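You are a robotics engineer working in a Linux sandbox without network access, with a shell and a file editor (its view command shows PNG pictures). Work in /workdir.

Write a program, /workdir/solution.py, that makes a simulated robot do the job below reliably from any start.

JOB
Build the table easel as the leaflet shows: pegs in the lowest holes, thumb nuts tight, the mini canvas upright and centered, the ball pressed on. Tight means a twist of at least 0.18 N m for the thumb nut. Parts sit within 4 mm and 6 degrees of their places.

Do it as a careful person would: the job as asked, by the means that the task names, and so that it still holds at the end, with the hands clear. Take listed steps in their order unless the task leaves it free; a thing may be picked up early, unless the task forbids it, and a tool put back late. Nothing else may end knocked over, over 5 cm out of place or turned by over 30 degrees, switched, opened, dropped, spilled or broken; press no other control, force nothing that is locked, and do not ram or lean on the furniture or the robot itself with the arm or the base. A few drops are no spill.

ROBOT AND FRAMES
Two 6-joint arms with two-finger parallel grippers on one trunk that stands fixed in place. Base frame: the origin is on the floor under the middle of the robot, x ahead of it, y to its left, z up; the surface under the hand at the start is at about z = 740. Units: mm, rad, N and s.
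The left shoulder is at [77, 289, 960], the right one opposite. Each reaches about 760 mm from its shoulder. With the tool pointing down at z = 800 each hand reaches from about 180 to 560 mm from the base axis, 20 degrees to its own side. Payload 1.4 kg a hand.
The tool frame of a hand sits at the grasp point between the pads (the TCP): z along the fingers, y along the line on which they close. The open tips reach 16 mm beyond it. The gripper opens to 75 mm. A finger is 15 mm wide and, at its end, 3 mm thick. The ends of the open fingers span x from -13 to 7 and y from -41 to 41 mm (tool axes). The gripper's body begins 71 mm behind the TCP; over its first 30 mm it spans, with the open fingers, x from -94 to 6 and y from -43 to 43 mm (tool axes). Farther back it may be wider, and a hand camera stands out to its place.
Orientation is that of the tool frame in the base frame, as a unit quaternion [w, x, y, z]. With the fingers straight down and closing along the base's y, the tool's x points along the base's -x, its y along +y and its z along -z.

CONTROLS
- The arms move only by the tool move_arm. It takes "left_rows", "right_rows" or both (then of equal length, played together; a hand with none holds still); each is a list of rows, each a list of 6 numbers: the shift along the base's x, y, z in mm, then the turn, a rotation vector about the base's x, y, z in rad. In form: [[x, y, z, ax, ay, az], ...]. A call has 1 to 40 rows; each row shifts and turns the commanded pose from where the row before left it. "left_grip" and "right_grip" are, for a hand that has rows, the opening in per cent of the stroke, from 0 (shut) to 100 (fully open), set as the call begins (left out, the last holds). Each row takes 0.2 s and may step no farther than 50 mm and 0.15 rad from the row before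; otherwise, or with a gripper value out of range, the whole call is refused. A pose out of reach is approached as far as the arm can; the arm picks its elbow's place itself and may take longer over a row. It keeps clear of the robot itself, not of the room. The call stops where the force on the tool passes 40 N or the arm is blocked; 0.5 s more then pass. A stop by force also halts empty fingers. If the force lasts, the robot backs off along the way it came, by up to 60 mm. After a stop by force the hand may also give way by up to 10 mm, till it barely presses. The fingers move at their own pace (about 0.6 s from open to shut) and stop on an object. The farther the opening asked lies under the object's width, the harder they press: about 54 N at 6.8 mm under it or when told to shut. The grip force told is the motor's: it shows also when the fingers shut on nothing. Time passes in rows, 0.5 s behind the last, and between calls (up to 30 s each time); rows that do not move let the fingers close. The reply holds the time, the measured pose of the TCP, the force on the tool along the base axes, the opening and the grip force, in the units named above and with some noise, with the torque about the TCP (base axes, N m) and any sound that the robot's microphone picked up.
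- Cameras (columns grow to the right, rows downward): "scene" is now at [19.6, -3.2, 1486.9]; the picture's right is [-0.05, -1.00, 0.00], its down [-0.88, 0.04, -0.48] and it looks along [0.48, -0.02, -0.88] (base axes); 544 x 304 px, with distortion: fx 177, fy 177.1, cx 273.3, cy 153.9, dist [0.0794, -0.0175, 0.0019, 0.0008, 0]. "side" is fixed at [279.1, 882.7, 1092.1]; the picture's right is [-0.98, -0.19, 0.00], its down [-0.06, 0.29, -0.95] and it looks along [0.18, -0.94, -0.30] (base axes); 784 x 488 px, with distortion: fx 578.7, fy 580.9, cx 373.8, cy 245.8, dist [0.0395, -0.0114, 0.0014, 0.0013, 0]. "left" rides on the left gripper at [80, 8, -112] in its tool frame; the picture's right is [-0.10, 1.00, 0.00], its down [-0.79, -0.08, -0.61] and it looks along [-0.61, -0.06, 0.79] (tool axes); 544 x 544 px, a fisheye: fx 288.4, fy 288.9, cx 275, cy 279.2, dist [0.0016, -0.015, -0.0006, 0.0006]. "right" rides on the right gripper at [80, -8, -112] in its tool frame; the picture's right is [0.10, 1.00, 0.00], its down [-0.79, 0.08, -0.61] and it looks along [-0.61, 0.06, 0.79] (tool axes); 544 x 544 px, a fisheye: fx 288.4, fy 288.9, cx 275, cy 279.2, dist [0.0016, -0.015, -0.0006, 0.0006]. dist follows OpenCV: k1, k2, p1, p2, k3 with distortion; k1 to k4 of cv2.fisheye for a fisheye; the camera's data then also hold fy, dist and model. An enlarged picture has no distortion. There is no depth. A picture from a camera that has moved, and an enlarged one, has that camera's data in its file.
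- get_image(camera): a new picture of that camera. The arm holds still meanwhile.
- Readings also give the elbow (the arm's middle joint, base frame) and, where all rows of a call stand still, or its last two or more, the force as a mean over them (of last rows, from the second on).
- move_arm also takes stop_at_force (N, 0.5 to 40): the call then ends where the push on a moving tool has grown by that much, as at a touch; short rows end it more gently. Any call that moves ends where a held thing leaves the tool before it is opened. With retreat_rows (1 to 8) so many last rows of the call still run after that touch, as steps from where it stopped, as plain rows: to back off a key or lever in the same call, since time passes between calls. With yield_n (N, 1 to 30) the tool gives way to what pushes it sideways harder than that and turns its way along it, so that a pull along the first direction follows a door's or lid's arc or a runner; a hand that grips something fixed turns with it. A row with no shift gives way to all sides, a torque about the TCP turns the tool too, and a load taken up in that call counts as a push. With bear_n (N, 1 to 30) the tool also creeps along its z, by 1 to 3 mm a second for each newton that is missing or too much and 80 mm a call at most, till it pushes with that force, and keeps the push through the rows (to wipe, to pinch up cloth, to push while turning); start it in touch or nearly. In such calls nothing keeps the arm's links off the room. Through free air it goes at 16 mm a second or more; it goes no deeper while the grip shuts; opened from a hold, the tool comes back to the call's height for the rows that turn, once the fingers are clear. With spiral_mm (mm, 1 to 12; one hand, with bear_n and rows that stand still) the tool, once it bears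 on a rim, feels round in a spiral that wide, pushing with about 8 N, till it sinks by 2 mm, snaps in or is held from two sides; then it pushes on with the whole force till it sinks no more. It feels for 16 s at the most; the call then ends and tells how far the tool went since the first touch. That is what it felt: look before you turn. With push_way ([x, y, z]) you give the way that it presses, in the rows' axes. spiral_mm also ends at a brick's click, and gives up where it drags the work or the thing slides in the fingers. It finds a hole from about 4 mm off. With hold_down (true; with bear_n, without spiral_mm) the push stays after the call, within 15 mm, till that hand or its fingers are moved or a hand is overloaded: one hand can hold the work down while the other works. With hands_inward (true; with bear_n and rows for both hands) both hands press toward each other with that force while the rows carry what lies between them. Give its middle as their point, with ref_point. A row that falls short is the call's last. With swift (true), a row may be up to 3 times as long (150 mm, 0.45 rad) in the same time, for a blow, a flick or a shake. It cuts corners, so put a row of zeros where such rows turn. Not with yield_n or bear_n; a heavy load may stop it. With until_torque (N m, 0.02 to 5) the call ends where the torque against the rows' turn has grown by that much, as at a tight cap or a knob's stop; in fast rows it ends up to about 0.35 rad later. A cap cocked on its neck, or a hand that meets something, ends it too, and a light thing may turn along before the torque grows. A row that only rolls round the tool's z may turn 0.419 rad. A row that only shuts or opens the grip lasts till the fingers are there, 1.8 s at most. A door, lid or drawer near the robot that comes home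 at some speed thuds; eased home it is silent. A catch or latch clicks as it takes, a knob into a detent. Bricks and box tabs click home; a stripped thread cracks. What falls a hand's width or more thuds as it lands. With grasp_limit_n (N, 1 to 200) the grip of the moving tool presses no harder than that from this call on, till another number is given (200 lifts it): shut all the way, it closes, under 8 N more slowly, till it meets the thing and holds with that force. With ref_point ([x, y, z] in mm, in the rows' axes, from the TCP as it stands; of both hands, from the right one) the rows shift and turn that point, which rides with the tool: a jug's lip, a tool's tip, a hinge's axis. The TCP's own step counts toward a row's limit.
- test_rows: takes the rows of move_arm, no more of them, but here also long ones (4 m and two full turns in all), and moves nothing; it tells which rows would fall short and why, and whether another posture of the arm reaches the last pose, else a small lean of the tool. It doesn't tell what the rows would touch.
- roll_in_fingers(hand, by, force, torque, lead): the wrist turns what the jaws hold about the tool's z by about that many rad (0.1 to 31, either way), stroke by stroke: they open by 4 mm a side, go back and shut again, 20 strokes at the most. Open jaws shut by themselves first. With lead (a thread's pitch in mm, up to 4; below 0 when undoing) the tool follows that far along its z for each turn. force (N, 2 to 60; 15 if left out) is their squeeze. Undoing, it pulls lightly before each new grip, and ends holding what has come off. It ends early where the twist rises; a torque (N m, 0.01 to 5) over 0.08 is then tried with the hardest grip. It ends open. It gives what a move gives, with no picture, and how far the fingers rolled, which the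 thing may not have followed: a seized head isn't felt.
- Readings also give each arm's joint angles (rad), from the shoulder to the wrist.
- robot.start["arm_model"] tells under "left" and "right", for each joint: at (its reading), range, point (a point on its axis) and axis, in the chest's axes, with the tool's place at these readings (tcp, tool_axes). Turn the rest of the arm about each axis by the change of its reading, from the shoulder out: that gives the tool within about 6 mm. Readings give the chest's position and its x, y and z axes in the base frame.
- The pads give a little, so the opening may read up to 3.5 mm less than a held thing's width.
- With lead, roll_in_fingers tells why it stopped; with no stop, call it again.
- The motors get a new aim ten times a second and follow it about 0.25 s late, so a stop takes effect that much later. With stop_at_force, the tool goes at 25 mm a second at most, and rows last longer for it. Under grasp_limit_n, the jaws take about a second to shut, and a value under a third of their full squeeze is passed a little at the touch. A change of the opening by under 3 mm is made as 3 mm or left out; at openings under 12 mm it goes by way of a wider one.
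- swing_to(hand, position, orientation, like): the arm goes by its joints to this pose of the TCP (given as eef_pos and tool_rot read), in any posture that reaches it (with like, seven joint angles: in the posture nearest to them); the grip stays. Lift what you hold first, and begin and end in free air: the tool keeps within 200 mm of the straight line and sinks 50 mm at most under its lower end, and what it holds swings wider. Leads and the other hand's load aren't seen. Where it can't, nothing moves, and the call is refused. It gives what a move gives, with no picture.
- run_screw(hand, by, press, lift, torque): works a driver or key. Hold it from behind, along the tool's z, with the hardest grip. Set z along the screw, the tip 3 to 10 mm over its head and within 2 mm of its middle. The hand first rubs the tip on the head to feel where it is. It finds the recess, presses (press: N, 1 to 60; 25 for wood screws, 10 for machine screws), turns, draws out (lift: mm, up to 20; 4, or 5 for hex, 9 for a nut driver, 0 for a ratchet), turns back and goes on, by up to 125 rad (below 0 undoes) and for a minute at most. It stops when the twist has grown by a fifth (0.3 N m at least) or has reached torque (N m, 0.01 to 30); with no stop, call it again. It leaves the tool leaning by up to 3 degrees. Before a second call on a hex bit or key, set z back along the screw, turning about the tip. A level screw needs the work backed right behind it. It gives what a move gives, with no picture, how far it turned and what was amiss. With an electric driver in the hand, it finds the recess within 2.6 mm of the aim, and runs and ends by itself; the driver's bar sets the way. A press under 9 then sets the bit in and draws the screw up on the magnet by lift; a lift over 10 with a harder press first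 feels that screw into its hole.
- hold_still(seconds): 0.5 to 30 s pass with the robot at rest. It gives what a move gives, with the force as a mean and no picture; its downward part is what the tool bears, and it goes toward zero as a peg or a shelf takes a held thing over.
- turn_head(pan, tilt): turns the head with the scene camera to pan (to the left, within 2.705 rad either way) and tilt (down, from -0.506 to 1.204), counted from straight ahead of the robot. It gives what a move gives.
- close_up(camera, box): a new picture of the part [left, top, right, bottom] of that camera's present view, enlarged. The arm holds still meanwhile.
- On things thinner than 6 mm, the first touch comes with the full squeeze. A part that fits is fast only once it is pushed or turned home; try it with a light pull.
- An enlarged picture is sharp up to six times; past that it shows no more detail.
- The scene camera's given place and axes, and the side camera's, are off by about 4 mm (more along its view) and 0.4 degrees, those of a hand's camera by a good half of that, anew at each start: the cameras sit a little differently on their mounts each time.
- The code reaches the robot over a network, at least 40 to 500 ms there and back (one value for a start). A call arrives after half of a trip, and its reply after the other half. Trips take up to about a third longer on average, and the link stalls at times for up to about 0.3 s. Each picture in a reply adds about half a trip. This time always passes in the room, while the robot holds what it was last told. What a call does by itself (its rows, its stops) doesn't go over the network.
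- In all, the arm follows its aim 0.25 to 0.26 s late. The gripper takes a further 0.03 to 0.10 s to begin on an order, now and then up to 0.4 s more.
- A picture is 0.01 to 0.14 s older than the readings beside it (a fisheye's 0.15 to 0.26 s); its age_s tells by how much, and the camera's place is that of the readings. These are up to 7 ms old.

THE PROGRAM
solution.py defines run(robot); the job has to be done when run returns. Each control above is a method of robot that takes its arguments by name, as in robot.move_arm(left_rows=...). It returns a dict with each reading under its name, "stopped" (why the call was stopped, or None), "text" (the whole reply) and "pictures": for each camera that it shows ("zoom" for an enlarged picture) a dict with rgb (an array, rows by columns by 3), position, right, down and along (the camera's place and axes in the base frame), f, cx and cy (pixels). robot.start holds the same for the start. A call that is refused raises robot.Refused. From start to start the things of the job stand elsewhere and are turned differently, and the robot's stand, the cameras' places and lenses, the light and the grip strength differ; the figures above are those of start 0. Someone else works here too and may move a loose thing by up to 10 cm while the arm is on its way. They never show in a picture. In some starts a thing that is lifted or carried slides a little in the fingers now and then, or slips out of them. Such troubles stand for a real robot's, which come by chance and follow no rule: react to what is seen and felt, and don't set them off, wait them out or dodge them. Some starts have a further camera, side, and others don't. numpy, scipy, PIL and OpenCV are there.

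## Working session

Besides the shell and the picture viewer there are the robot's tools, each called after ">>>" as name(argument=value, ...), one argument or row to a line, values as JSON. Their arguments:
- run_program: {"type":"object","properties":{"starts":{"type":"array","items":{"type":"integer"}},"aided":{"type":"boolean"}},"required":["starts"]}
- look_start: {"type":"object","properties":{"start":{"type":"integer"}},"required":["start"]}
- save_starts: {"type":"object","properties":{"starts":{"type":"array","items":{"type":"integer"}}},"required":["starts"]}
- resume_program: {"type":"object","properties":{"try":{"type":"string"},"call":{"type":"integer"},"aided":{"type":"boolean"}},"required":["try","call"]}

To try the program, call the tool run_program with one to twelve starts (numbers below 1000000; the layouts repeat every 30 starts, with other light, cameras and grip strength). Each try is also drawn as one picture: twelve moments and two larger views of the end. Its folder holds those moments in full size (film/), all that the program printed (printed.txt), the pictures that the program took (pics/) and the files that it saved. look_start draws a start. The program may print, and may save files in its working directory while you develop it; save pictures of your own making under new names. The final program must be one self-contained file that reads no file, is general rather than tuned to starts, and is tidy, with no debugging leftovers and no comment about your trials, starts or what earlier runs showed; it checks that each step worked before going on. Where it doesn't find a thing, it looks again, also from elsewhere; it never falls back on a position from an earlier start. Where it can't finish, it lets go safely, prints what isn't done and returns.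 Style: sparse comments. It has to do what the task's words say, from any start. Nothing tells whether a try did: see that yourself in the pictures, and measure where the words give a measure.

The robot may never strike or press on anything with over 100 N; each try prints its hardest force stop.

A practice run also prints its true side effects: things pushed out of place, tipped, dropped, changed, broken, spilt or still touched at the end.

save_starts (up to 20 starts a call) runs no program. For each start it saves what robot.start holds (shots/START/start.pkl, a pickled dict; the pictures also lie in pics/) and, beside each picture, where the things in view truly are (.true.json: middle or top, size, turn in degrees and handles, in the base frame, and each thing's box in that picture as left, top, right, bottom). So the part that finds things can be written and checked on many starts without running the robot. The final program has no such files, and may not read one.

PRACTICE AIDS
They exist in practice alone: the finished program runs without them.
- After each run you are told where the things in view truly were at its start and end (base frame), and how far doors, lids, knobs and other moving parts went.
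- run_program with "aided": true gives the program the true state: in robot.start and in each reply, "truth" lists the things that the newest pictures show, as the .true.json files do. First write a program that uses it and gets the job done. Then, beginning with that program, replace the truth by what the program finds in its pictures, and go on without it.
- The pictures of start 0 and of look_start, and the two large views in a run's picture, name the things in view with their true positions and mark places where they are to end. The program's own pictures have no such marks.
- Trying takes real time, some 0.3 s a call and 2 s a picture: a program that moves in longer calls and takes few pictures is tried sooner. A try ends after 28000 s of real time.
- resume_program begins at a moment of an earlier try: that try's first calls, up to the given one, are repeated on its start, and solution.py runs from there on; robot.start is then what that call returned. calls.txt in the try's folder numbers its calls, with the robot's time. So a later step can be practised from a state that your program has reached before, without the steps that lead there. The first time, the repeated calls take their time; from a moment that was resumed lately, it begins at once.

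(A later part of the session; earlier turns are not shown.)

```bash
cd /workdir && cat src/k_handle.py
```

```text
# ---------------------------------------------------------------- taking and putting down

NEVER = 1e3
HOVER = 50.0
SMALL = ("peg", "nut", "clamp", "ball")


def strain(value, ample, least):
    """A cost that grows as a margin shrinks from ample to least."""
    return np.where(value < least, NEVER, 4 * (np.maximum(0, ample - value) / (ample - least)) ** 2)


def skew_of(coming, shut):
    return np.arccos(np.clip((coming[..., :3, 1] * shut[..., :3, 1]).sum(-1), -1, 1))


def opening(coming, shut, width):
    return np.minimum(75.0, width + 15 + 8 * np.round(5 * skew_of(coming, shut)))


def holds(arm):
    return abs(arm.gap + 1 - arm.held.width) < 3.5


class Plan:
    def __init__(self, cost, arm, coming, shut, width, goal):
        self.cost, self.arm, self.coming, self.shut, self.width, self.goal = cost, arm, coming, shut, width, goal
        self.gap = float(opening(coming, shut, width))


class Handler(Surveyor):
    def reach_cost(self, arm, T):
        """The cost of runs of tool poses (last axis but two) for the arm's joints."""
        q, room = arm.joints(T)
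        jump = np.abs(np.diff(q, axis=-2)).max((-1, -2)) > 0.9
        return strain(room.min(-1), 0.25, 0.03) + NEVER * jump

    def room_cost(self, arm, T, gaps, bodies, least=1):
        """The cost of runs of tool poses for what they pass close to."""
        cost = np.zeros(len(T))
        for gap in np.unique(gaps):
            runs = T[gaps == gap]
            flat = runs.reshape(-1, 4, 4)
            clear = np.minimum(hand_gaps(flat, gap, bodies + [PLATFORM], 5),
                               Space(arm, None, bodies, gap).limbs(arm.joints(flat)[0]) + 4)
            cost[gaps == gap] = strain(clear.reshape(len(runs), -1).min(1), 7, least)
        return cost

    def approach(self, T):
        """Tool poses on the way down to grips T."""
        away = -0.6 * T[..., :3, 2] + 0.4 * EZ
        return np.stack([moved(T, away * s) for s in (0, 20, HOVER)], -3)

    def pick_costs(self, arm, thing, coming, gaps, cost, bodies=None):
        """What grips cost for taking a part; those that can't beat the best found count as impossible."""
        T, found = thing.world(), np.full(len(cost), NEVER)
        runs = self.approach(T @ coming)
        cost = cost + self.reach_cost(arm, runs)
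        for failed in self.failed_grips:
            d = gap_between(failed, runs[:, 0])
            cost += 5 * ((norm(d[:, :3], axis=1) < 25) & (norm(d[:, 3:], axis=1) < 0.4))
        bodies = [t for t in bodies or self.things if t is not thing] + self.fixtures
        order = np.argsort(cost)[:(cost < NEVER).sum()]
        for k in np.split(order, range(120, len(order), 120)):
            if not k.size or found.min() < cost[k[0]] + 1:
                break
            found[k] = cost[k] + self.room_cost(arm, runs[k], gaps[k], bodies)
            wide = gaps[k].min() if thing.kind == "base" else 75
            found[k] += strain(hand_gaps(runs[k, 0], wide, [Node(T, shape=thing.shape)], NEVER), 4, 0)
            for step, beyond in ((1, 20), (2, HOVER)):
                sight_line = np.linspace(arm.lens.T[:3, 3], beyond * EZ, 16)
                found[k] += 7 * (cloud_gaps(sight_line, np.zeros(16), runs[k, step], bodies + [PLATFORM]) < 2)
        return found

    def taking_cost(self, thing, bodies=None):
        coming, shut, width, dislike = grips_for(thing, True)
        return min(self.pick_costs(arm, thing, coming, opening(coming, shut, width), dislike, bodies).min()
                   for arm in self.arms)

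    def spots(self, thing, T=None):
        """Free places on the table and how cramped they are, with the part lying as it does now or as at T."""
        T = laid_flat(thing.kind, thing.world() if T is None else T)
        T = moved(T, -apply(T, thing.shape.centre) * (1, 1, 0))
        bodies = [t for t in self.things if t is not thing] + self.fixtures + self.reserved
        spots, clear = np.zeros((0, 4, 4)), np.zeros(0)
        for _ in range(12):
            places = self.rng.uniform((self.edge + 30, -450, 0), (600, 560, 2 * math.pi), (600, 3))
            more = np.array([shift(x, y) @ turn(EZ, a) @ T for x, y, a in places])
            covered = apply(more, CLOUDS[thing.kind][::4])
            border = np.c_[covered[..., :2].min(1) - (self.edge, self.ends[0]), self.ends[1] - covered[..., 1].max(1)]
            more = more[border.min(1) > (70 if thing.kind in ("peg", "ball") else 10)]
            gaps = part_gaps(thing.kind, more, bodies, table=False)
            spots, clear = np.concatenate([spots, more[gaps > 10]]), np.r_[clear, gaps[gaps > 10]]
            if len(spots) > 200:
                break
        if not len(spots):
            raise Trouble(f"there is no room to put the {thing.kind} down")
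        return spots, strain(clear, FAR, 10) / 2

    def look_at(self, arm, thing, reach, either_way=False):
        """Finds a lying part exactly; with either_way it may also lie end for end."""
        T, centre = thing.world(), middle(thing)
        view = arm.snap(centre + (thing.shape.radius + reach + 8) * OCTAHEDRON)
        rivals = [T, shift(*centre) @ turn(EZ, math.pi) @ shift(*-centre) @ T][:1 + either_way]
        likeness = []
        for rival in rivals + [None]:
            if rival is None:
                best = int(np.argmax(likeness))
                if best == len(rivals) - 1:
                    break
            arm.loosen()
            start = rivals[best] if rival is None else rival
            thing.put(start, play=lying_play(start, reach / 3, reach * 15 / thing.shape.radius + 1))
            self.fit([view], [thing], reach, 2)
            fit = self.fit([view], [thing], 4, 2)
            likeness.append(fit.likeness(thing) + 0.04 * (rival is T))
        log("look", thing.kind, round(fit.quality(thing), 2), np.round(likeness, 2), thing.play @ thing.x / MM_DEG, arm.tool.play @ arm.tool.x / MM_DEG)
        if fit.quality(thing) < 0.55:
            show(fit, [view])
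            thing.put(T).doubted, thing.fallen = True, thing.kind in self.dropped
            raise Trouble(f"the {thing.kind} isn't where it was")
        fit.keep(thing)
        arm.learn(fit)
        if best:
            raise Trouble(f"the {thing.kind} lies the other way round")

    def find_hold(self, arm):
        """Finds how the part sits in the fingers, and tells whether it could be made out."""
        thing, before, found = arm.held, arm.held.local(), []
        if arm.gap < 2:
            raise Trouble(f"the {thing.kind} has slipped from the fingers")
        if not holds(arm):
            return False
        view = arm.snap(apply(arm.T, (10, 0, 10) + min(thing.shape.radius + 25, 110) * OCTAHEDRON))
        arm.tool.loosen()
        for slip in (2, 7, 16):
            self.hold(arm, before, slip)
            self.fit([view], [thing], 3 * slip, 2)
            quality = self.fit([view], [thing], 3, 2).quality(thing)
            log("hold", thing.kind, round(quality, 2), thing.play @ thing.x / MM_DEG, arm.gap)
            if quality > 0.53:
                found.append((quality - 0.005 * slip, thing.local()))
            if quality > 0.7:
                break
        thing.put(max(found, key=lambda f: f[0], default=(0, before))[1], arm.tool)
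        return bool(found)

    def check_hold(self, arm):
        if not self.find_hold(arm):
            raise Trouble(f"the {arm.held.kind} isn't in the fingers as it should be")

    def hold(self, arm, seen, slip=2.0, lengthwise=0.0):
        """Hangs the held part on the tool near where it was seen: it may slide between the pads but hardly tip."""
        thing, pad = arm.held, shift(z=PAD)
        slid = gap_between(pad, seen @ thing.grip @ pad) * (1, 0, 1, 0, 1, 0)
        shut = thing.grip @ pad @ inv(stepped(pad, slid))
        play = np.kron(np.eye(2), shut[:3, :3]) * (slip, 0.4, slip, 1.2, 1.5 * slip, 1.2) * MM_DEG
        play = np.c_[play, lengthwise * np.eye(6)[0]]
        thing.put(inv(shut), arm.tool).loosen(play, apply(shut, (0, 0, PAD))).start_at(seen)

    def pick(self, thing, plan):
        arm = plan.arm
        if thing.kind == "peg" and abs((thing.world() @ plan.coming)[2, 1]) > 0.15:
            # Leaning fingers come in narrow, or the lower one meets the table before the upper one is round the peg.
            plan.gap = plan.width + 10
        self.park(self.other(arm))
        self.failed_grips.append(thing.world() @ plan.coming)
        self.go(arm, arm.joints(self.approach(thing.world() @ plan.coming)[-1])[0], plan.gap)
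        self.look_at(arm, thing, 14, thing.kind in ("mast", "upright", "ledge", "clamp", "peg"))
        arm.slide(self.approach(thing.world() @ plan.coming)[1], trust=0.4)
        self.look_at(arm, thing, 5)
        arm.slide(thing.world() @ plan.coming, 6, stop_at_force=14)
        log("at grip", gap_between(thing.world() @ plan.coming, arm.T) / MM_DEG, arm.stopped, arm.force)
        if norm(gap_between(thing.world() @ plan.coming, arm.T)[:3]) > 7:
            raise Trouble(f"the fingers don't get down to the {thing.kind}")
        thing.taken_from = thing.world()
        if thing.kind == "canvas":
            self.unrack(thing, plan)
        else:
            self.close_on(thing, plan)
            arm.slide(moved(arm.T, 22 * EZ), 8)
        if self.find_hold(arm):
            self.failed_grips.pop()

    def close_on(self, thing, plan):
        arm = plan.arm
        arm.set_gap(0)
        log("shut", arm.gap, plan.width, arm.force)
        if abs(arm.gap + 1 - plan.width) > 3.5:
            arm.set_gap(plan.gap)
            raise Trouble(f"the fingers missed the {thing.kind}")
        arm.held, thing.grip, thing.width = thing.put(inv(plan.shut), arm.tool), plan.shut, plan.width

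    def unrack(self, thing, plan):
        """Tips the canvas flat between the pads, and draws it near enough to lift it straight out of its holder."""
        def first_in_reach(poses, rise):
            runs = np.array([[P @ shift(z=z) @ plan.shut for z in (0, rise)] for P in poses])
            return poses[np.minimum(arm.joints(runs)[1].min(1), 0.1).argmax()]

        arm, T, far = plan.arm, thing.world(), np.sign(plan.coming[1, 2].round(2))
        holder, edge = self.of_kind("holder")[0], shift(0, -35 * far, -6)
        tipped = first_in_reach([T @ edge @ turn(EX, far * a * DEG) @ inv(edge) for a in range(30)], 0)
        drawn = first_in_reach([T @ shift(y=-far * s) for s in range(0, 160, 4)], 42)
        log("UNRACK", far, gap_between(T, tipped) / MM_DEG, gap_between(T, drawn)[:3])
        arm.slide(tipped @ plan.shut, 6)
        self.close_on(thing, plan)
        if self.holder_home is None:
            self.holder_home = holder.world()
        holder.put(drawn @ inv(T) @ holder.world())
        for step in (shift(0, -6 * far, 2), shift(z=2), shift(z=42)):
            arm.slide(drawn @ step @ plan.shut, 6, trust=0)

    def lane(self):
        """The strip of table over which the canvas may have to be drawn."""
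        T = self.of_kind("holder")[0].world()
        y = min(apply(inv(T), self.shoulders()), key=norm)[1]
        return Node(T, shape=Shape(GREY).box((-118, 118), (0, np.sign(y) * max(45, abs(y) - 475)), (0, 60)).done())

    def restore_holder(self):
        """Pushes the canvas holder back to where it stood, with the tips of the open fingers."""
        if self.holder_home is None:
            return
        holder, home = self.of_kind("holder")[0], self.holder_home
        for _ in range(3):
            if holder.world()[:3, 0] @ home[:3, 0] < 0:
                holder.put(holder.world() @ turn(EZ, math.pi))
            d = gap_between(holder.world(), home)
            log("HOLDER", d / MM_DEG)
            if norm(d[:2]) < 22 and abs(d[5]) < 15 * DEG:
                return
            way = np.sign(d[:3] @ home[:3, 1]) * EY
            tips = np.array([frame(-41 * way + 14 * EZ, rot(np.cross(way, EZ) * a * DEG) @ -EZ, k * EX) @ shift(z=-16)
                             for a in (20, 30, 40, 48) for k in (-1, 1)])
            above = shift(*(40 * EZ - 15 * way))
            stops = (holder.world() @ above, *line(holder.world() @ shift(*-12 * way), home, 3))
            runs = np.stack([T @ tips for T in stops], 1)
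            bodies = [t for t in self.things if t is not holder] + self.fixtures
            costs = [self.reach_cost(arm, runs) + self.room_cost(arm, runs, np.full(len(runs), 70), bodies)
                     + strain(hand_gaps(runs[:, 1], 70, [holder]), 14, 3) for arm in self.arms]
            a, g = np.unravel_index(np.argmin(costs), np.shape(costs))
            arm = self.arms[a]
            if costs[a][g] >= NEVER:
                break
            self.park(self.other(arm))
            self.go(arm, arm.joints(runs[g, 0])[0], 70)
            self.look_at(arm, holder, 25)
            arm.slide(holder.world() @ shift(*-12 * way) @ tips[g], 8)
            arm.slide(home @ tips[g], 6, stop_at_force=18)
            holder.put(arm.T @ inv(tips[g]) @ shift(*-way * 2))
            holder.put(shift(*holder.T[:2, 3], TABLE) @ turn(EZ, yaw_of(holder.T)))
            arm.slide(holder.world() @ above @ tips[g], 8)
            self.look_at(arm, holder, 15)
        raise Trouble("the canvas holder isn't back in its place")

    def shoulders(self):
        return np.array([arm.links(arm.q)[0][0] for arm in self.arms])

    def distance(self, points):
        """How far points on the table are from the nearer arm."""
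        return norm((points[..., None, :] - self.shoulders())[..., :2], axis=-1).min(-1)

    def drag_plan(self, thing):
        """Hooks shut fingertips over a part's far edge; the plan's goal is a free shift that brings the part near."""
        T, cloud = thing.world(), apply(thing.world(), CLOUDS[thing.kind])
        top = cloud[cloud[:, 2] > cloud[:, 2].max() - 1].mean(0)
        rolls = thing.kind == "peg" and abs(T[2, 2]) < 0.5
        ways = [k * T[:3, 2] for k in (-1, 1)] if rolls else [rot(EZ * a * 15 * DEG) @ EX for a in range(24)]
        shifts = np.array([unit(way * (1, 1, 0)) * length for way in ways for length in (30, 50, 75)])
        bodies = [t for t in self.things if t is not thing] + self.fixtures
        clear = np.array([part_gaps(thing.kind, line(T, moved(T, d), 5), bodies, False) for d in shifts])
        clear = np.minimum(clear[:, -1], clear.min(1) + np.maximum(0, 8 - clear[:, 0]))
        cost, plans = self.distance(top + shifts) / 10 + strain(clear, 25, 5), []
        for arm, shoulder in zip(self.arms, self.shoulders()):
            for out in (rot(EZ * a * DEG) @ unit((top - shoulder) * (1, 1, 0)) for a in (-25, -12, 0, 12, 25)):
                probes = top - 2.5 * EZ + np.outer(np.arange(130), out)
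                edge = np.flatnonzero(thing.shape.distance(apply(inv(T), probes)) < 0).max(initial=0)
                hooks = np.array([frame(top + (edge + 8) * out, math.tan(p * DEG) * out - EZ, k * EZ) @ shift(z=-16)
                                  for p in (35, 43, 50, 55) for k in (-1, 1)])
                aligned = cost + 6 * shifts @ out / norm(shifts, axis=1)
                for d, c in sorted(zip(shifts, aligned), key=lambda s: s[1])[:4]:
                    runs = np.stack([moved(hooks, s) for s in (40 * EZ, -7 * EZ, d / 2 - 7 * EZ, d - 7 * EZ)], 1)
                    total = (c + self.reach_cost(arm, runs) + self.room_cost(arm, runs, np.zeros(len(runs)), bodies)
                             + 4 * hooks[:, 2, 2] + self.rng.uniform(0, 0.5, len(runs)))
                    hook = inv(T) @ hooks[total.argmin()]
                    plans.append(Plan(total.min(), arm, hook, hook, 0, d))
        return min(plans, key=lambda p: p.cost)

    def drag(self, thing, plan):
        arm, hook = plan.arm, moved(thing.world() @ plan.shut, -middle(thing))
        log("DRAG", thing.kind, arm.hand, middle(thing), hook[:3, 3], hook[:3, 2], plan.goal, plan.cost)
        self.park(self.other(arm))
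        self.go(arm, arm.joints(moved(hook, middle(thing) + 40 * EZ))[0], 0)
        self.look_at(arm, thing, 14)
        arm.slide(moved(hook, middle(thing) + 15 * EZ), trust=0.4)
        self.look_at(arm, thing, 5)
        low = moved(hook, middle(thing) - 12 * EZ)
        corners = (arm.T, low, moved(low, plan.goal), moved(low, plan.goal + 50 * EZ))
        arm.trace(np.concatenate([line(a, b, 12)[1:] for a, b in zip(corners, corners[1:])]), trust=0, stop_at_force=25)
        log("dragged", arm.stopped, arm.force)
        thing.put(moved(thing.world(), plan.goal)).doubted = True
        if thing.kind in SMALL:
            self.mistrust(thing)
        if arm.stopped:
            raise Trouble(f"the {thing.kind} can't be dragged")

    def withdraw(self, arm):
        """Backs the hand out in a straight line, as far as it takes to have room."""
        space, steps, best = self.space(arm), np.arange(0, 161, 8.0), (-NEVER, None)
        ways = [-arm.T[:3, 2], EZ, EZ - arm.T[:3, 2], *(self.rng.normal(size=(24, 3)) - arm.T[:3, 2])]
        for i, way in enumerate(map(unit, ways)):
            if i > 2 and best[0] > 12:
                break
            run = np.array([moved(arm.T, way * s) for s in steps])
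            q, room = arm.joints(run)
            clear = space.gaps(q)
            fine = np.cumprod((room > 0.02) & (clear > min(2, clear[0] - 1))).astype(bool)
            merit = np.where(fine, np.minimum(clear, 22) - steps / 40 + np.minimum(steps, 32) / 8, -NEVER)
            best = max(best, (merit.max(), run[merit.argmax()]), key=lambda b: b[0])
        if best[1] is not None:
            arm.slide(best[1], 8)

    def let_go(self, arm, parent=None, push=np.zeros(3)):
        """Takes the strain off the arm, but for a push, and opens in two steps so that nothing is sent rolling."""
        thing, T, width = arm.held, arm.held.world(), arm.gap
        arm.slide(moved(arm.T, push), rest=0, trust=0)
        for more in (5, 13):
            arm.set_gap(min(75, width + more))
        arm.held = None
        return thing.put(T if parent is None else inv(parent.world()) @ T, parent)

    def mistrust(self, thing):
        thing.fallen = True
        self.dropped.add(thing.kind)

    def put_down(self, arm, T):
        thing = arm.held
        self.go(arm, arm.joints(moved(T, 25 * EZ) @ inv(thing.local()))[0])
        if self.find_hold(arm):
            arm.slide(moved(T, 6 * EZ) @ inv(thing.local()), rest=0, trust=0.4)
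        else:
            self.mistrust(thing)
        arm.slide(moved(T, -1 * EZ) @ inv(thing.local()), 3, stop_at_force=12, trust=0)
        log("put", arm.stopped, arm.force, gap_between(T, thing.world()) / MM_DEG)
        self.let_go(arm).put(T, play=lying_play(T, 3, 3))
        self.withdraw(arm)

    def transfer_plan(self, thing, spots, spot_costs):
        """The best grip that takes a part from where it lies to one of the spots."""
        grips = grips_for(thing, True)
        usable = clears_table(spots[0] @ grips[1]) & (np.abs((spots[0] @ grips[1])[:, 2, 1]) < 0.31)
        if not usable.any():
            return None
        coming, shut, width, dislike = (values[usable] for values in grips)
        bodies, plans = [t for t in self.things if t is not thing] + self.fixtures, []
        for arm in self.arms:
            runs = self.approach(spots[:, None] @ shut)
            there = self.reach_cost(arm, runs) + spot_costs[:, None]
            at_best = self.pick_costs(arm, thing, coming, opening(coming, shut, width), dislike + there.min(0))
            total = at_best - there.min(0) + there
            s, g = np.unravel_index(np.argsort(total, axis=None)[:150], total.shape)
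            s, g = s[total[s, g] < NEVER / 2], g[total[s, g] < NEVER / 2]
            cost = total[s, g] + self.room_cost(arm, runs[s, g], np.minimum(75, width[g] + 13), bodies)
            plans += [Plan(c, arm, coming[j], shut[j], width[j], spots[i]) for c, i, j in zip(cost, s, g) if c < NEVER]
        return min(plans, key=lambda p: p.cost, default=None)

    def seat_costs(self, arm, seat, thing, shut, width, beam, least=1):
        """For each grip, the cost of the best of the seat's poses, and that pose."""
        runs, grip, which = seat.runs(shut, width)
        cost = self.reach_cost(arm, beam @ runs)
        k = cost < NEVER
        bodies = [t for t in self.things if t is not thing] + self.fixtures
        cost[k] += self.room_cost(arm, beam @ runs[k], np.minimum(75, width[grip[k]] + 10), bodies, least)
        return cost[which].min(1), seat.poses[cost[which].argmin(1)]
```

```bash
cd /workdir; ls runs/069_start182 | head -40; cat runs/069_start182/printed.txt
```

```text
calls.txt
film
film.png
log.txt
pics
printed.txt
solution.py
state_-2.pkl
state_-3.pkl
state_0.pkl
state_0h84.pkl
state_1.pkl
state_10.pkl
state_10h638.pkl
state_11.pkl
state_11h677.pkl
state_12.pkl
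state_13.pkl
state_14.pkl
state_15.pkl
state_16.pkl
state_1h121.pkl
state_2.pkl
state_2h161.pkl
state_3.pkl
state_3h195.pkl
state_4.pkl
state_4h250.pkl
state_5.pkl
state_5h295.pkl
state_6.pkl
state_6h380.pkl
state_7.pkl
state_7h464.pkl
state_8.pkl
state_8h544.pkl
state_9.pkl
state_9h603.pkl
state_p.pkl
w001.jpg
```

View /workdir/runs/069_start182/film.png

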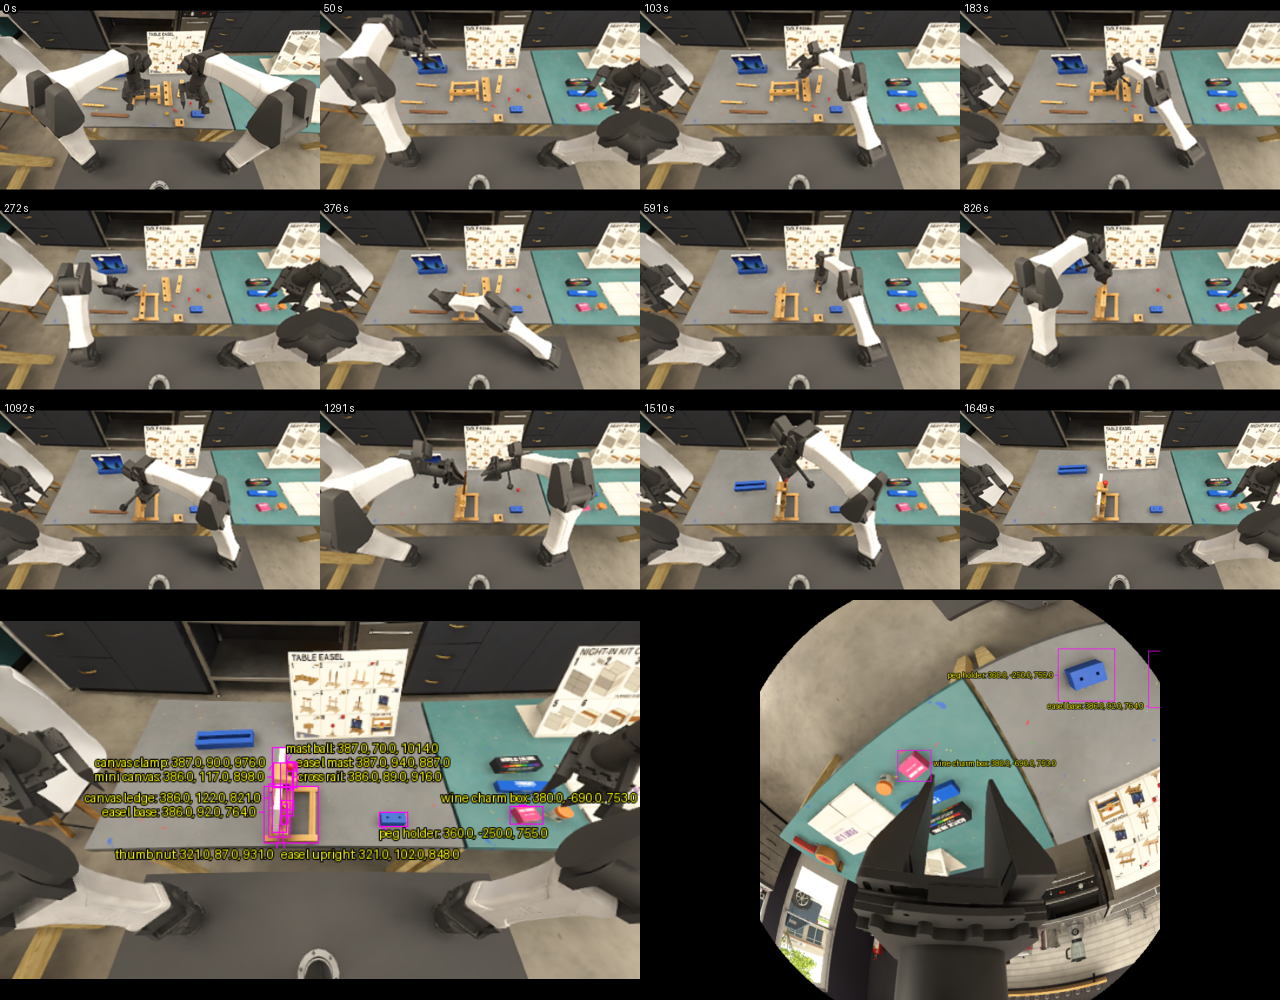

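>>> run_program(
  starts=[185,186,187,188,189,190,191,192,193,194],
  aided=true,
)

```text
start 185: the program ran to its end; ended at 1853 s after 849 calls; force stops 0; side effects: none; picture: runs/070_start185/film.png
truly, at the start (base frame, mm): easel base middle [536.0, 176.0, 764.0], turned 61.0 degrees; easel upright middle [392.0, 446.0, 748.0], turned -10.0 degrees; ledge peg middle [371.0, 83.0, 747.0], turned 152.0 degrees; easel upright middle [457.0, 476.0, 748.0], turned 1.0 degrees; ledge peg middle [315.0, 114.0, 747.0], turned 146.0 degrees; canvas ledge middle [472.0, -24.0, 750.0], turned 2.0 degrees; cross rail middle [481.0, -147.0, 748.0], turned 5.0 degrees; easel mast middle [337.0, 494.0, 746.0], turned 2.0 degrees; mini canvas middle [611.0, 493.0, 821.0], turned -63.0 degrees; canvas clamp middle [297.0, -127.0, 753.0], turned -4.0 degrees; thumb nut middle [618.0, -210.0, 747.0], turned 117.0 degrees; thumb nut middle [480.0, -233.0, 747.0], turned -147.0 degrees; mast ball middle [620.0, -64.0, 751.0], turned -145.0 degrees; wine charm box middle [380.0, -640.0, 753.0], turned -82.0 degrees; peg holder middle [360.0, -200.0, 755.0], turned -90.0 degrees; varnish jar middle [380.0, -740.0, 760.0], turned -90.0 degrees
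truly, at the end (base frame, mm): easel base middle [374.0, 46.0, 764.0], turned 90.0 degrees; easel upright middle [385.0, 111.0, 848.0], turned 89.0 degrees; ledge peg middle [397.0, -19.0, 803.0], turned 88.0 degrees; easel upright middle [385.0, -20.0, 848.0], turned 90.0 degrees; ledge peg middle [397.0, 110.0, 803.0], turned 86.0 degrees; canvas ledge middle [404.0, 46.0, 821.0], turned 90.0 degrees; cross rail middle [372.0, 46.0, 916.0], turned 90.0 degrees; easel mast middle [377.0, 46.0, 887.0], turned 90.0 degrees; mini canvas middle [400.0, 45.0, 898.0], turned 90.0 degrees; canvas clamp middle [373.0, 46.0, 976.0], turned 90.0 degrees; thumb nut middle [370.0, 111.0, 931.0], turned -177.0 degrees; thumb nut middle [370.0, -20.0, 931.0], turned -21.0 degrees; mast ball middle [353.0, 46.0, 1015.0], turned -72.0 degrees; wine charm box middle [380.0, -640.0, 753.0], turned -82.0 degrees; varnish jar middle [380.0, -740.0, 760.0], turned -90.0 degrees; peg holder middle [360.0, -200.0, 755.0], turned -90.0 degrees

start 186: the program ran to its end; ended at 1760 s after 833 calls; force stops 0; side effects: none; picture: runs/070_start186/film.png
truly, at the start (base frame, mm): easel base middle [547.0, 183.0, 764.0], turned 2.0 degrees; easel upright middle [468.0, 400.0, 748.0], turned 5.0 degrees; ledge peg middle [367.0, 25.0, 747.0], turned 24.0 degrees; easel upright middle [515.0, 436.0, 748.0], turned 0.0 degrees; ledge peg middle [493.0, -357.0, 747.0], turned -157.0 degrees; canvas ledge middle [523.0, 4.0, 750.0], turned -1.0 degrees; cross rail middle [538.0, -119.0, 748.0], turned -6.0 degrees; easel mast middle [397.0, 387.0, 746.0], turned -3.0 degrees; mini canvas middle [614.0, 456.0, 821.0], turned -71.0 degrees; canvas clamp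 middle [665.0, -204.0, 753.0], turned -130.0 degrees; thumb nut middle [589.0, -60.0, 747.0], turned 115.0 degrees; thumb nut middle [684.0, -13.0, 747.0], turned -173.0 degrees; mast ball middle [359.0, -62.0, 751.0], turned 40.0 degrees; peg holder middle [410.0, -200.0, 755.0], turned -90.0 degrees
truly, at the end (base frame, mm): easel base middle [470.0, 116.0, 764.0], turned 43.0 degrees; easel upright middle [430.0, 64.0, 848.0], turned 42.0 degrees; ledge peg middle [439.0, 55.0, 803.0], turned 47.0 degrees; easel upright middle [526.0, 153.0, 848.0], turned 42.0 degrees; ledge peg middle [534.0, 144.0, 803.0], turned 49.0 degrees; canvas ledge middle [491.0, 94.0, 821.0], turned 43.0 degrees; cross rail middle [469.0, 118.0, 916.0], turned 43.0 degrees; easel mast middle [473.0, 115.0, 887.0], turned 43.0 degrees; mini canvas middle [488.0, 97.0, 898.0], turned 43.0 degrees; canvas clamp middle [470.0, 118.0, 976.0], turned 43.0 degrees; thumb nut middle [420.0, 75.0, 931.0], turned 166.0 degrees; thumb nut middle [515.0, 163.0, 931.0], turned 155.0 degrees; mast ball middle [457.0, 133.0, 1015.0], turned 70.0 degrees; wine charm box middle [430.0, -640.0, 753.0], turned -82.0 degrees; varnish jar middle [430.0, -740.0, 760.0], turned -90.0 degrees; peg holder middle [410.0, -200.0, 755.0], turned -90.0 degrees

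start 187: the program ran to its end; ended at 1849 s after 780 calls; force stops 0; side effects: none; picture: runs/070_start187/film.png
truly, at the start (base frame, mm): easel base middle [488.0, 183.0, 764.0], turned -138.0 degrees; easel upright middle [347.0, 456.0, 748.0], turned 3.0 degrees; ledge peg middle [422.0, -200.0, 747.0], turned 87.0 degrees; easel upright middle [411.0, 448.0, 748.0], turned -5.0 degrees; ledge peg middle [445.0, -118.0, 747.0], turned -41.0 degrees; canvas ledge middle [289.0, 128.0, 750.0], turned 85.0 degrees; cross rail middle [357.0, -28.0, 748.0], turned -7.0 degrees; easel mast middle [292.0, 498.0, 746.0], turned 4.0 degrees; mini canvas middle [510.0, 468.0, 821.0], turned -108.0 degrees; canvas clamp middle [522.0, -37.0, 753.0], turned -139.0 degrees; thumb nut middle [267.0, -126.0, 747.0], turned 54.0 degrees; thumb nut middle [618.0, -75.0, 747.0], turned -154.0 degrees; mast ball middle [612.0, -5.0, 751.0], turned -87.0 degrees; peg holder middle [310.0, -200.0, 755.0], turned -90.0 degrees; canvas holder middle [510.0, 468.0, 755.0], turned -108.0 degrees
truly, at the end (base frame, mm): easel base middle [341.0, 120.0, 764.0], turned -179.0 degrees; easel upright middle [406.0, 132.0, 848.0], turned -1.0 degrees; ledge peg middle [406.0, 145.0, 803.0], turned 174.0 degrees; easel upright middle [276.0, 131.0, 848.0], turned -1.0 degrees; ledge peg middle [276.0, 144.0, 803.0], turned -174.0 degrees; canvas ledge middle [341.0, 151.0, 821.0], turned -179.0 degrees; cross rail middle [341.0, 119.0, 916.0], turned 1.0 degrees; easel mast middle [341.0, 123.0, 887.0], turned 1.0 degrees; mini canvas middle [342.0, 146.0, 898.0], turned -179.0 degrees; canvas clamp middle [341.0, 119.0, 976.0], turned -180.0 degrees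; thumb nut middle [406.0, 118.0, 931.0], turned 72.0 degrees; thumb nut middle [276.0, 116.0, 931.0], turned -136.0 degrees; mast ball middle [341.0, 99.0, 1014.0], turned -105.0 degrees; wine charm box middle [330.0, -640.0, 753.0], turned -82.0 degrees; canvas holder middle [510.0, 467.0, 755.0], turned -108.0 degrees; varnish jar middle [330.0, -740.0, 760.0], turned -90.0 degrees

start 188: the program ran to its end; ended at 1882 s after 823 calls; force stops 0; side effects: none; picture: runs/070_start188/film.png
truly, at the start (base frame, mm): easel base middle [336.0, 140.0, 764.0], turned -171.0 degrees; easel upright middle [283.0, 445.0, 748.0], turned -1.0 degrees; ledge peg middle [188.0, 57.0, 747.0], turned 15.0 degrees; easel upright middle [360.0, 410.0, 748.0], turned -24.0 degrees; ledge peg middle [397.0, -271.0, 747.0], turned -88.0 degrees; canvas ledge middle [347.0, -32.0, 750.0], turned 173.0 degrees; cross rail middle [285.0, -159.0, 748.0], turned -6.0 degrees; easel mast middle [236.0, 415.0, 746.0], turned -4.0 degrees; mini canvas middle [582.0, 366.0, 821.0], turned -84.0 degrees; canvas clamp middle [517.0, -300.0, 753.0], turned 179.0 degrees; thumb nut middle [581.0, -156.0, 747.0], turned 120.0 degrees; thumb nut middle [315.0, -395.0, 747.0], turned 10.0 degrees; mast ball middle [516.0, 10.0, 751.0], turned 67.0 degrees; peg holder middle [260.0, -250.0, 755.0], turned -90.0 degrees; leaflet middle [735.0, -76.0, 873.0], turned -94.0 degrees; canvas holder middle [583.0, 366.0, 755.0], turned -84.0 degrees
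truly, at the end (base frame, mm): easel base middle [330.0, 25.0, 764.0], turned 165.0 degrees; easel upright middle [270.0, 53.0, 848.0], turned -17.0 degrees; ledge peg middle [399.0, 30.0, 803.0], turned -43.0 degrees; easel upright middle [395.0, 19.0, 848.0], turned -17.0 degrees; ledge peg middle [274.0, 65.0, 803.0], turned 159.0 degrees; canvas ledge middle [338.0, 54.0, 821.0], turned 165.0 degrees; cross rail middle [330.0, 23.0, 916.0], turned -16.0 degrees; easel mast middle [331.0, 28.0, 887.0], turned -16.0 degrees; mini canvas middle [338.0, 49.0, 898.0], turned 165.0 degrees; canvas clamp middle [329.0, 24.0, 976.0], turned 164.0 degrees; thumb nut middle [266.0, 39.0, 931.0], turned 76.0 degrees; thumb nut middle [391.0, 4.0, 931.0], turned 142.0 degrees; mast ball middle [324.0, 4.0, 1014.0], turned 18.0 degrees; wine charm box middle [280.0, -690.0, 753.0], turned -82.0 degrees; peg holder middle [260.0, -250.0, 755.0], turned -90.0 degrees; brush box middle [390.0, -730.0, 751.0], turned -92.0 degrees

start 189: the program ran to its end; ended at 3414 s after 1159 calls; force stops 0; side effects: none; picture: runs/070_start189/film.png
truly, at the start (base frame, mm): easel base middle [402.0, 237.0, 764.0], turned -124.0 degrees; easel upright middle [498.0, 482.0, 748.0], turned -1.0 degrees; ledge peg middle [312.0, -65.0, 747.0], turned 113.0 degrees; easel upright middle [407.0, 483.0, 748.0], turned 9.0 degrees; ledge peg middle [618.0, -172.0, 747.0], turned -94.0 degrees; canvas ledge middle [430.0, 24.0, 750.0], turned -167.0 degrees; cross rail middle [435.0, -72.0, 748.0], turned 178.0 degrees; easel mast middle [329.0, 561.0, 746.0], turned 1.0 degrees; mini canvas middle [678.0, 510.0, 821.0], turned -118.0 degrees; canvas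 clamp middle [363.0, -250.0, 753.0], turned -109.0 degrees; thumb nut middle [630.0, 191.0, 747.0], turned -11.0 degrees; thumb nut middle [650.0, -69.0, 747.0], turned -12.0 degrees; mast ball middle [645.0, 244.0, 751.0], turned 34.0 degrees; wine charm box middle [380.0, -590.0, 753.0], turned -82.0 degrees; peg holder middle [360.0, -150.0, 755.0], turned -90.0 degrees; varnish jar middle [380.0, -690.0, 760.0], turned -90.0 degrees
truly, at the end (base frame, mm): easel base middle [392.0, 120.0, 764.0], turned -180.0 degrees; easel upright middle [327.0, 131.0, 848.0], turned -1.0 degrees; ledge peg middle [457.0, 143.0, 803.0], turned 178.0 degrees; easel upright middle [457.0, 131.0, 848.0], turned 0.0 degrees; ledge peg middle [327.0, 144.0, 803.0], turned 172.0 degrees; canvas ledge middle [392.0, 150.0, 821.0], turned -180.0 degrees; cross rail middle [391.0, 117.0, 915.0], turned -180.0 degrees; easel mast middle [392.0, 122.0, 887.0], turned 0.0 degrees; mini canvas middle [613.0, -130.0, 749.0], turned 127.0 degrees; canvas clamp middle [363.0, -250.0, 753.0], turned -109.0 degrees; thumb nut middle [327.0, 115.0, 930.0], turned 5.0 degrees; thumb nut middle [457.0, 116.0, 930.0], turned -57.0 degrees; mast ball middle [645.0, 244.0, 751.0], turned 34.0 degrees; wine charm box middle [380.0, -590.0, 753.0], turned -82.0 degrees; varnish jar middle [380.0, -690.0, 760.0], turned -90.0 degrees; brush box middle [490.0, -630.0, 751.0], turned -92.0 degrees

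start 190: the program ran to its end; ended at 1724 s after 785 calls; force stops 0; side effects: none; picture: runs/070_start190/film.png
truly, at the start (base frame, mm): easel base middle [433.0, 93.0, 764.0], turned 96.0 degrees; easel upright middle [342.0, 312.0, 748.0], turned -6.0 degrees; ledge peg middle [339.0, -432.0, 747.0], turned 65.0 degrees; easel upright middle [430.0, 380.0, 748.0], turned -10.0 degrees; ledge peg middle [605.0, -144.0, 747.0], turned 116.0 degrees; canvas ledge middle [435.0, -95.0, 750.0], turned -175.0 degrees; cross rail middle [415.0, -196.0, 748.0], turned 20.0 degrees; easel mast middle [270.0, 386.0, 746.0], turned 4.0 degrees; mini canvas middle [537.0, 400.0, 821.0], turned -73.0 degrees; canvas clamp middle [590.0, -251.0, 753.0], turned -103.0 degrees; thumb nut middle [257.0, 41.0, 747.0], turned 44.0 degrees; thumb nut middle [437.0, -277.0, 747.0], turned 96.0 degrees; mast ball middle [276.0, -135.0, 751.0], turned -45.0 degrees; peg holder middle [310.0, -300.0, 755.0], turned -90.0 degrees; wine charm box middle [330.0, -740.0, 753.0], turned -82.0 degrees; canvas holder middle [538.0, 400.0, 755.0], turned -73.0 degrees
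truly, at the end (base frame, mm): easel base middle [333.0, 34.0, 764.0], turned 177.0 degrees; easel upright middle [399.0, 42.0, 848.0], turned -5.0 degrees; ledge peg middle [399.0, 55.0, 803.0], turned -27.0 degrees; easel upright middle [269.0, 49.0, 848.0], turned -5.0 degrees; ledge peg middle [269.0, 61.0, 803.0], turned -27.0 degrees; canvas ledge middle [335.0, 65.0, 821.0], turned 177.0 degrees; cross rail middle [333.0, 33.0, 916.0], turned -3.0 degrees; easel mast middle [334.0, 37.0, 887.0], turned -3.0 degrees; mini canvas middle [336.0, 60.0, 898.0], turned 177.0 degrees; canvas clamp middle [334.0, 34.0, 976.0], turned 177.0 degrees; thumb nut middle [268.0, 34.0, 931.0], turned -161.0 degrees; thumb nut middle [398.0, 28.0, 931.0], turned 68.0 degrees; mast ball middle [333.0, 14.0, 1015.0], turned -77.0 degrees; peg holder middle [310.0, -300.0, 755.0], turned -90.0 degrees; wine charm box middle [330.0, -740.0, 753.0], turned -82.0 degrees; canvas holder middle [533.0, 400.0, 755.0], turned -73.0 degrees

start 191: the program ran to its end; ended at 1923 s after 857 calls; force stops 0; side effects: none; picture: runs/070_start191/film.png
truly, at the start (base frame, mm): easel base middle [438.0, 226.0, 764.0], turned 170.0 degrees; easel upright middle [313.0, 470.0, 748.0], turned 5.0 degrees; ledge peg middle [394.0, -135.0, 747.0], turned -50.0 degrees; easel upright middle [434.0, 480.0, 748.0], turned 1.0 degrees; ledge peg middle [294.0, -24.0, 747.0], turned 115.0 degrees; canvas ledge middle [500.0, -259.0, 750.0], turned 97.0 degrees; cross rail middle [411.0, -17.0, 748.0], turned -122.0 degrees; easel mast middle [231.0, 456.0, 746.0], turned -5.0 degrees; mini canvas middle [508.0, 489.0, 821.0], turned -91.0 degrees; canvas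 clamp middle [370.0, -265.0, 753.0], turned -46.0 degrees; thumb nut middle [509.0, 75.0, 747.0], turned -35.0 degrees; thumb nut middle [528.0, 1.0, 747.0], turned -12.0 degrees; mast ball middle [260.0, -276.0, 751.0], turned -13.0 degrees; peg holder middle [260.0, -200.0, 755.0], turned -90.0 degrees
truly, at the end (base frame, mm): easel base middle [333.0, 43.0, 764.0], turned 165.0 degrees; easel upright middle [399.0, 37.0, 848.0], turned -16.0 degrees; ledge peg middle [276.0, 82.0, 803.0], turned 170.0 degrees; easel upright middle [273.0, 71.0, 848.0], turned -17.0 degrees; ledge peg middle [402.0, 49.0, 803.0], turned 142.0 degrees; canvas ledge middle [341.0, 72.0, 821.0], turned 165.0 degrees; cross rail middle [333.0, 41.0, 916.0], turned 165.0 degrees; easel mast middle [334.0, 46.0, 887.0], turned -15.0 degrees; mini canvas middle [339.0, 68.0, 898.0], turned 165.0 degrees; canvas clamp middle [332.0, 43.0, 976.0], turned 165.0 degrees; thumb nut middle [395.0, 23.0, 931.0], turned -79.0 degrees; thumb nut middle [269.0, 56.0, 931.0], turned 12.0 degrees; mast ball middle [327.0, 23.0, 1015.0], turned -63.0 degrees; wine charm box middle [280.0, -640.0, 753.0], turned -82.0 degrees; brush box middle [390.0, -680.0, 751.0], turned -92.0 degrees; canvas holder middle [509.0, 489.0, 755.0], turned -91.0 degrees

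start 192: the program ran to its end; ended at 1648 s after 789 calls; force stops 0; side effects: none; picture: runs/070_start192/film.png
truly, at the start (base frame, mm): easel base middle [377.0, 220.0, 764.0], turned 46.0 degrees; easel upright middle [402.0, 545.0, 748.0], turned 0.0 degrees; ledge peg middle [547.0, -42.0, 747.0], turned -144.0 degrees; easel upright middle [335.0, 497.0, 748.0], turned -10.0 degrees; ledge peg middle [556.0, 23.0, 747.0], turned 123.0 degrees; canvas ledge middle [332.0, 21.0, 750.0], turned -8.0 degrees; cross rail middle [363.0, -66.0, 748.0], turned 3.0 degrees; easel mast middle [244.0, 558.0, 746.0], turned 5.0 degrees; mini canvas middle [591.0, 535.0, 821.0], turned -82.0 degrees; canvas clamp middle [427.0, -247.0, 753.0], turned -10.0 degrees; thumb nut middle [404.0, -172.0, 747.0], turned 134.0 degrees; thumb nut middle [276.0, -236.0, 747.0], turned 165.0 degrees; mast ball middle [564.0, 209.0, 751.0], turned 98.0 degrees; wine charm box middle [280.0, -590.0, 753.0], turned -82.0 degrees; peg holder middle [260.0, -150.0, 755.0], turned -90.0 degrees; brush box middle [390.0, -630.0, 751.0], turned -92.0 degrees
truly, at the end (base frame, mm): easel base middle [352.0, 24.0, 764.0], turned 165.0 degrees; easel upright middle [418.0, 18.0, 848.0], turned -17.0 degrees; ledge peg middle [421.0, 30.0, 803.0], turned 160.0 degrees; easel upright middle [292.0, 52.0, 848.0], turned -17.0 degrees; ledge peg middle [295.0, 64.0, 803.0], turned 161.0 degrees; canvas ledge middle [360.0, 54.0, 821.0], turned 165.0 degrees; cross rail middle [352.0, 23.0, 916.0], turned -15.0 degrees; easel mast middle [353.0, 28.0, 887.0], turned -15.0 degrees; mini canvas middle [359.0, 50.0, 898.0], turned 164.0 degrees; canvas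 clamp middle [352.0, 24.0, 976.0], turned 165.0 degrees; thumb nut middle [288.0, 38.0, 931.0], turned -82.0 degrees; thumb nut middle [414.0, 4.0, 931.0], turned 56.0 degrees; mast ball middle [347.0, 4.0, 1015.0], turned 21.0 degrees; wine charm box middle [280.0, -590.0, 753.0], turned -82.0 degrees; brush box middle [390.0, -630.0, 751.0], turned -92.0 degrees; varnish jar middle [280.0, -690.0, 760.0], turned -90.0 degrees

start 193: the program ran to its end; ended at 1718 s after 777 calls; force stops 0; side effects: none; picture: runs/070_start193/film.png
truly, at the start (base frame, mm): easel base middle [476.0, 112.0, 764.0], turned -170.0 degrees; easel upright middle [533.0, 412.0, 748.0], turned 17.0 degrees; ledge peg middle [685.0, -170.0, 747.0], turned -130.0 degrees; easel upright middle [467.0, 340.0, 748.0], turned -4.0 degrees; ledge peg middle [508.0, -366.0, 747.0], turned 38.0 degrees; canvas ledge middle [401.0, -102.0, 750.0], turned 170.0 degrees; cross rail middle [415.0, -211.0, 748.0], turned -4.0 degrees; easel mast middle [320.0, 405.0, 746.0], turned -1.0 degrees; mini canvas middle [709.0, 358.0, 821.0], turned -102.0 degrees; canvas clamp middle [464.0, -453.0, 753.0], turned 108.0 degrees; thumb nut middle [707.0, -331.0, 747.0], turned -30.0 degrees; thumb nut middle [587.0, -151.0, 747.0], turned -22.0 degrees; mast ball middle [460.0, -290.0, 751.0], turned -18.0 degrees; peg holder middle [360.0, -300.0, 755.0], turned -90.0 degrees
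truly, at the end (base frame, mm): easel base middle [403.0, -67.0, 764.0], turned 162.0 degrees; easel upright middle [468.0, -76.0, 848.0], turned -18.0 degrees; ledge peg middle [348.0, -25.0, 803.0], turned 135.0 degrees; easel upright middle [344.0, -36.0, 848.0], turned -19.0 degrees; ledge peg middle [472.0, -64.0, 803.0], turned 158.0 degrees; canvas ledge middle [412.0, -38.0, 821.0], turned 162.0 degrees; cross rail middle [403.0, -69.0, 916.0], turned -18.0 degrees; easel mast middle [404.0, -64.0, 887.0], turned -18.0 degrees; mini canvas middle [411.0, -42.0, 898.0], turned 162.0 degrees; canvas clamp middle [403.0, -67.0, 976.0], turned 162.0 degrees; thumb nut middle [340.0, -50.0, 931.0], turned -66.0 degrees; thumb nut middle [464.0, -90.0, 931.0], turned -6.0 degrees; mast ball middle [397.0, -87.0, 1014.0], turned -21.0 degrees; peg holder middle [360.0, -300.0, 755.0], turned -90.0 degrees; wine charm box middle [380.0, -740.0, 753.0], turned -82.0 degrees

start 194: the program ran to its end; ended at 1620 s after 737 calls; force stops 0; side effects: none; picture: runs/070_start194/film.png
truly, at the start (base frame, mm): easel base middle [485.0, 132.0, 764.0], turned -7.0 degrees; easel upright middle [360.0, 393.0, 748.0], turned -13.0 degrees; ledge peg middle [352.0, -443.0, 747.0], turned 66.0 degrees; easel upright middle [413.0, 347.0, 748.0], turned 1.0 degrees; ledge peg middle [377.0, -372.0, 747.0], turned -136.0 degrees; canvas ledge middle [496.0, -55.0, 750.0], turned -176.0 degrees; cross rail middle [337.0, -167.0, 748.0], turned -21.0 degrees; easel mast middle [282.0, 288.0, 746.0], turned 9.0 degrees; mini canvas middle [550.0, 408.0, 821.0], turned -115.0 degrees; canvas clamp middle [478.0, -299.0, 753.0], turned 30.0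 degrees; thumb nut middle [554.0, -356.0, 747.0], turned 65.0 degrees; thumb nut middle [387.0, -301.0, 747.0], turned 143.0 degrees; mast ball middle [517.0, -177.0, 751.0], turned -44.0 degrees; peg holder middle [310.0, -300.0, 755.0], turned -90.0 degrees; canvas holder middle [551.0, 408.0, 755.0], turned -115.0 degrees
truly, at the end (base frame, mm): easel base middle [360.0, 1.0, 764.0], turned 160.0 degrees; easel upright middle [303.0, 33.0, 848.0], turned -21.0 degrees; ledge peg middle [429.0, 0.0, 803.0], turned 157.0 degrees; easel upright middle [425.0, -11.0, 848.0], turned -21.0 degrees; ledge peg middle [307.0, 45.0, 803.0], turned 155.0 degrees; canvas ledge middle [370.0, 29.0, 821.0], turned 160.0 degrees; cross rail middle [360.0, -1.0, 916.0], turned -20.0 degrees; easel mast middle [361.0, 4.0, 887.0], turned -20.0 degrees; mini canvas middle [369.0, 26.0, 898.0], turned 160.0 degrees; canvas clamp middle [361.0, 0.0, 976.0], turned 161.0 degrees; thumb nut middle [298.0, 20.0, 931.0], turned -82.0 degrees; thumb nut middle [420.0, -24.0, 931.0], turned 105.0 degrees; mast ball middle [354.0, -19.0, 1015.0], turned -59.0 degrees; peg holder middle [310.0, -300.0, 755.0], turned -90.0 degrees; wine charm box middle [330.0, -740.0, 753.0], turned -82.0 degrees; canvas holder middle [551.0, 408.0, 755.0], turned -115.0 degrees
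```

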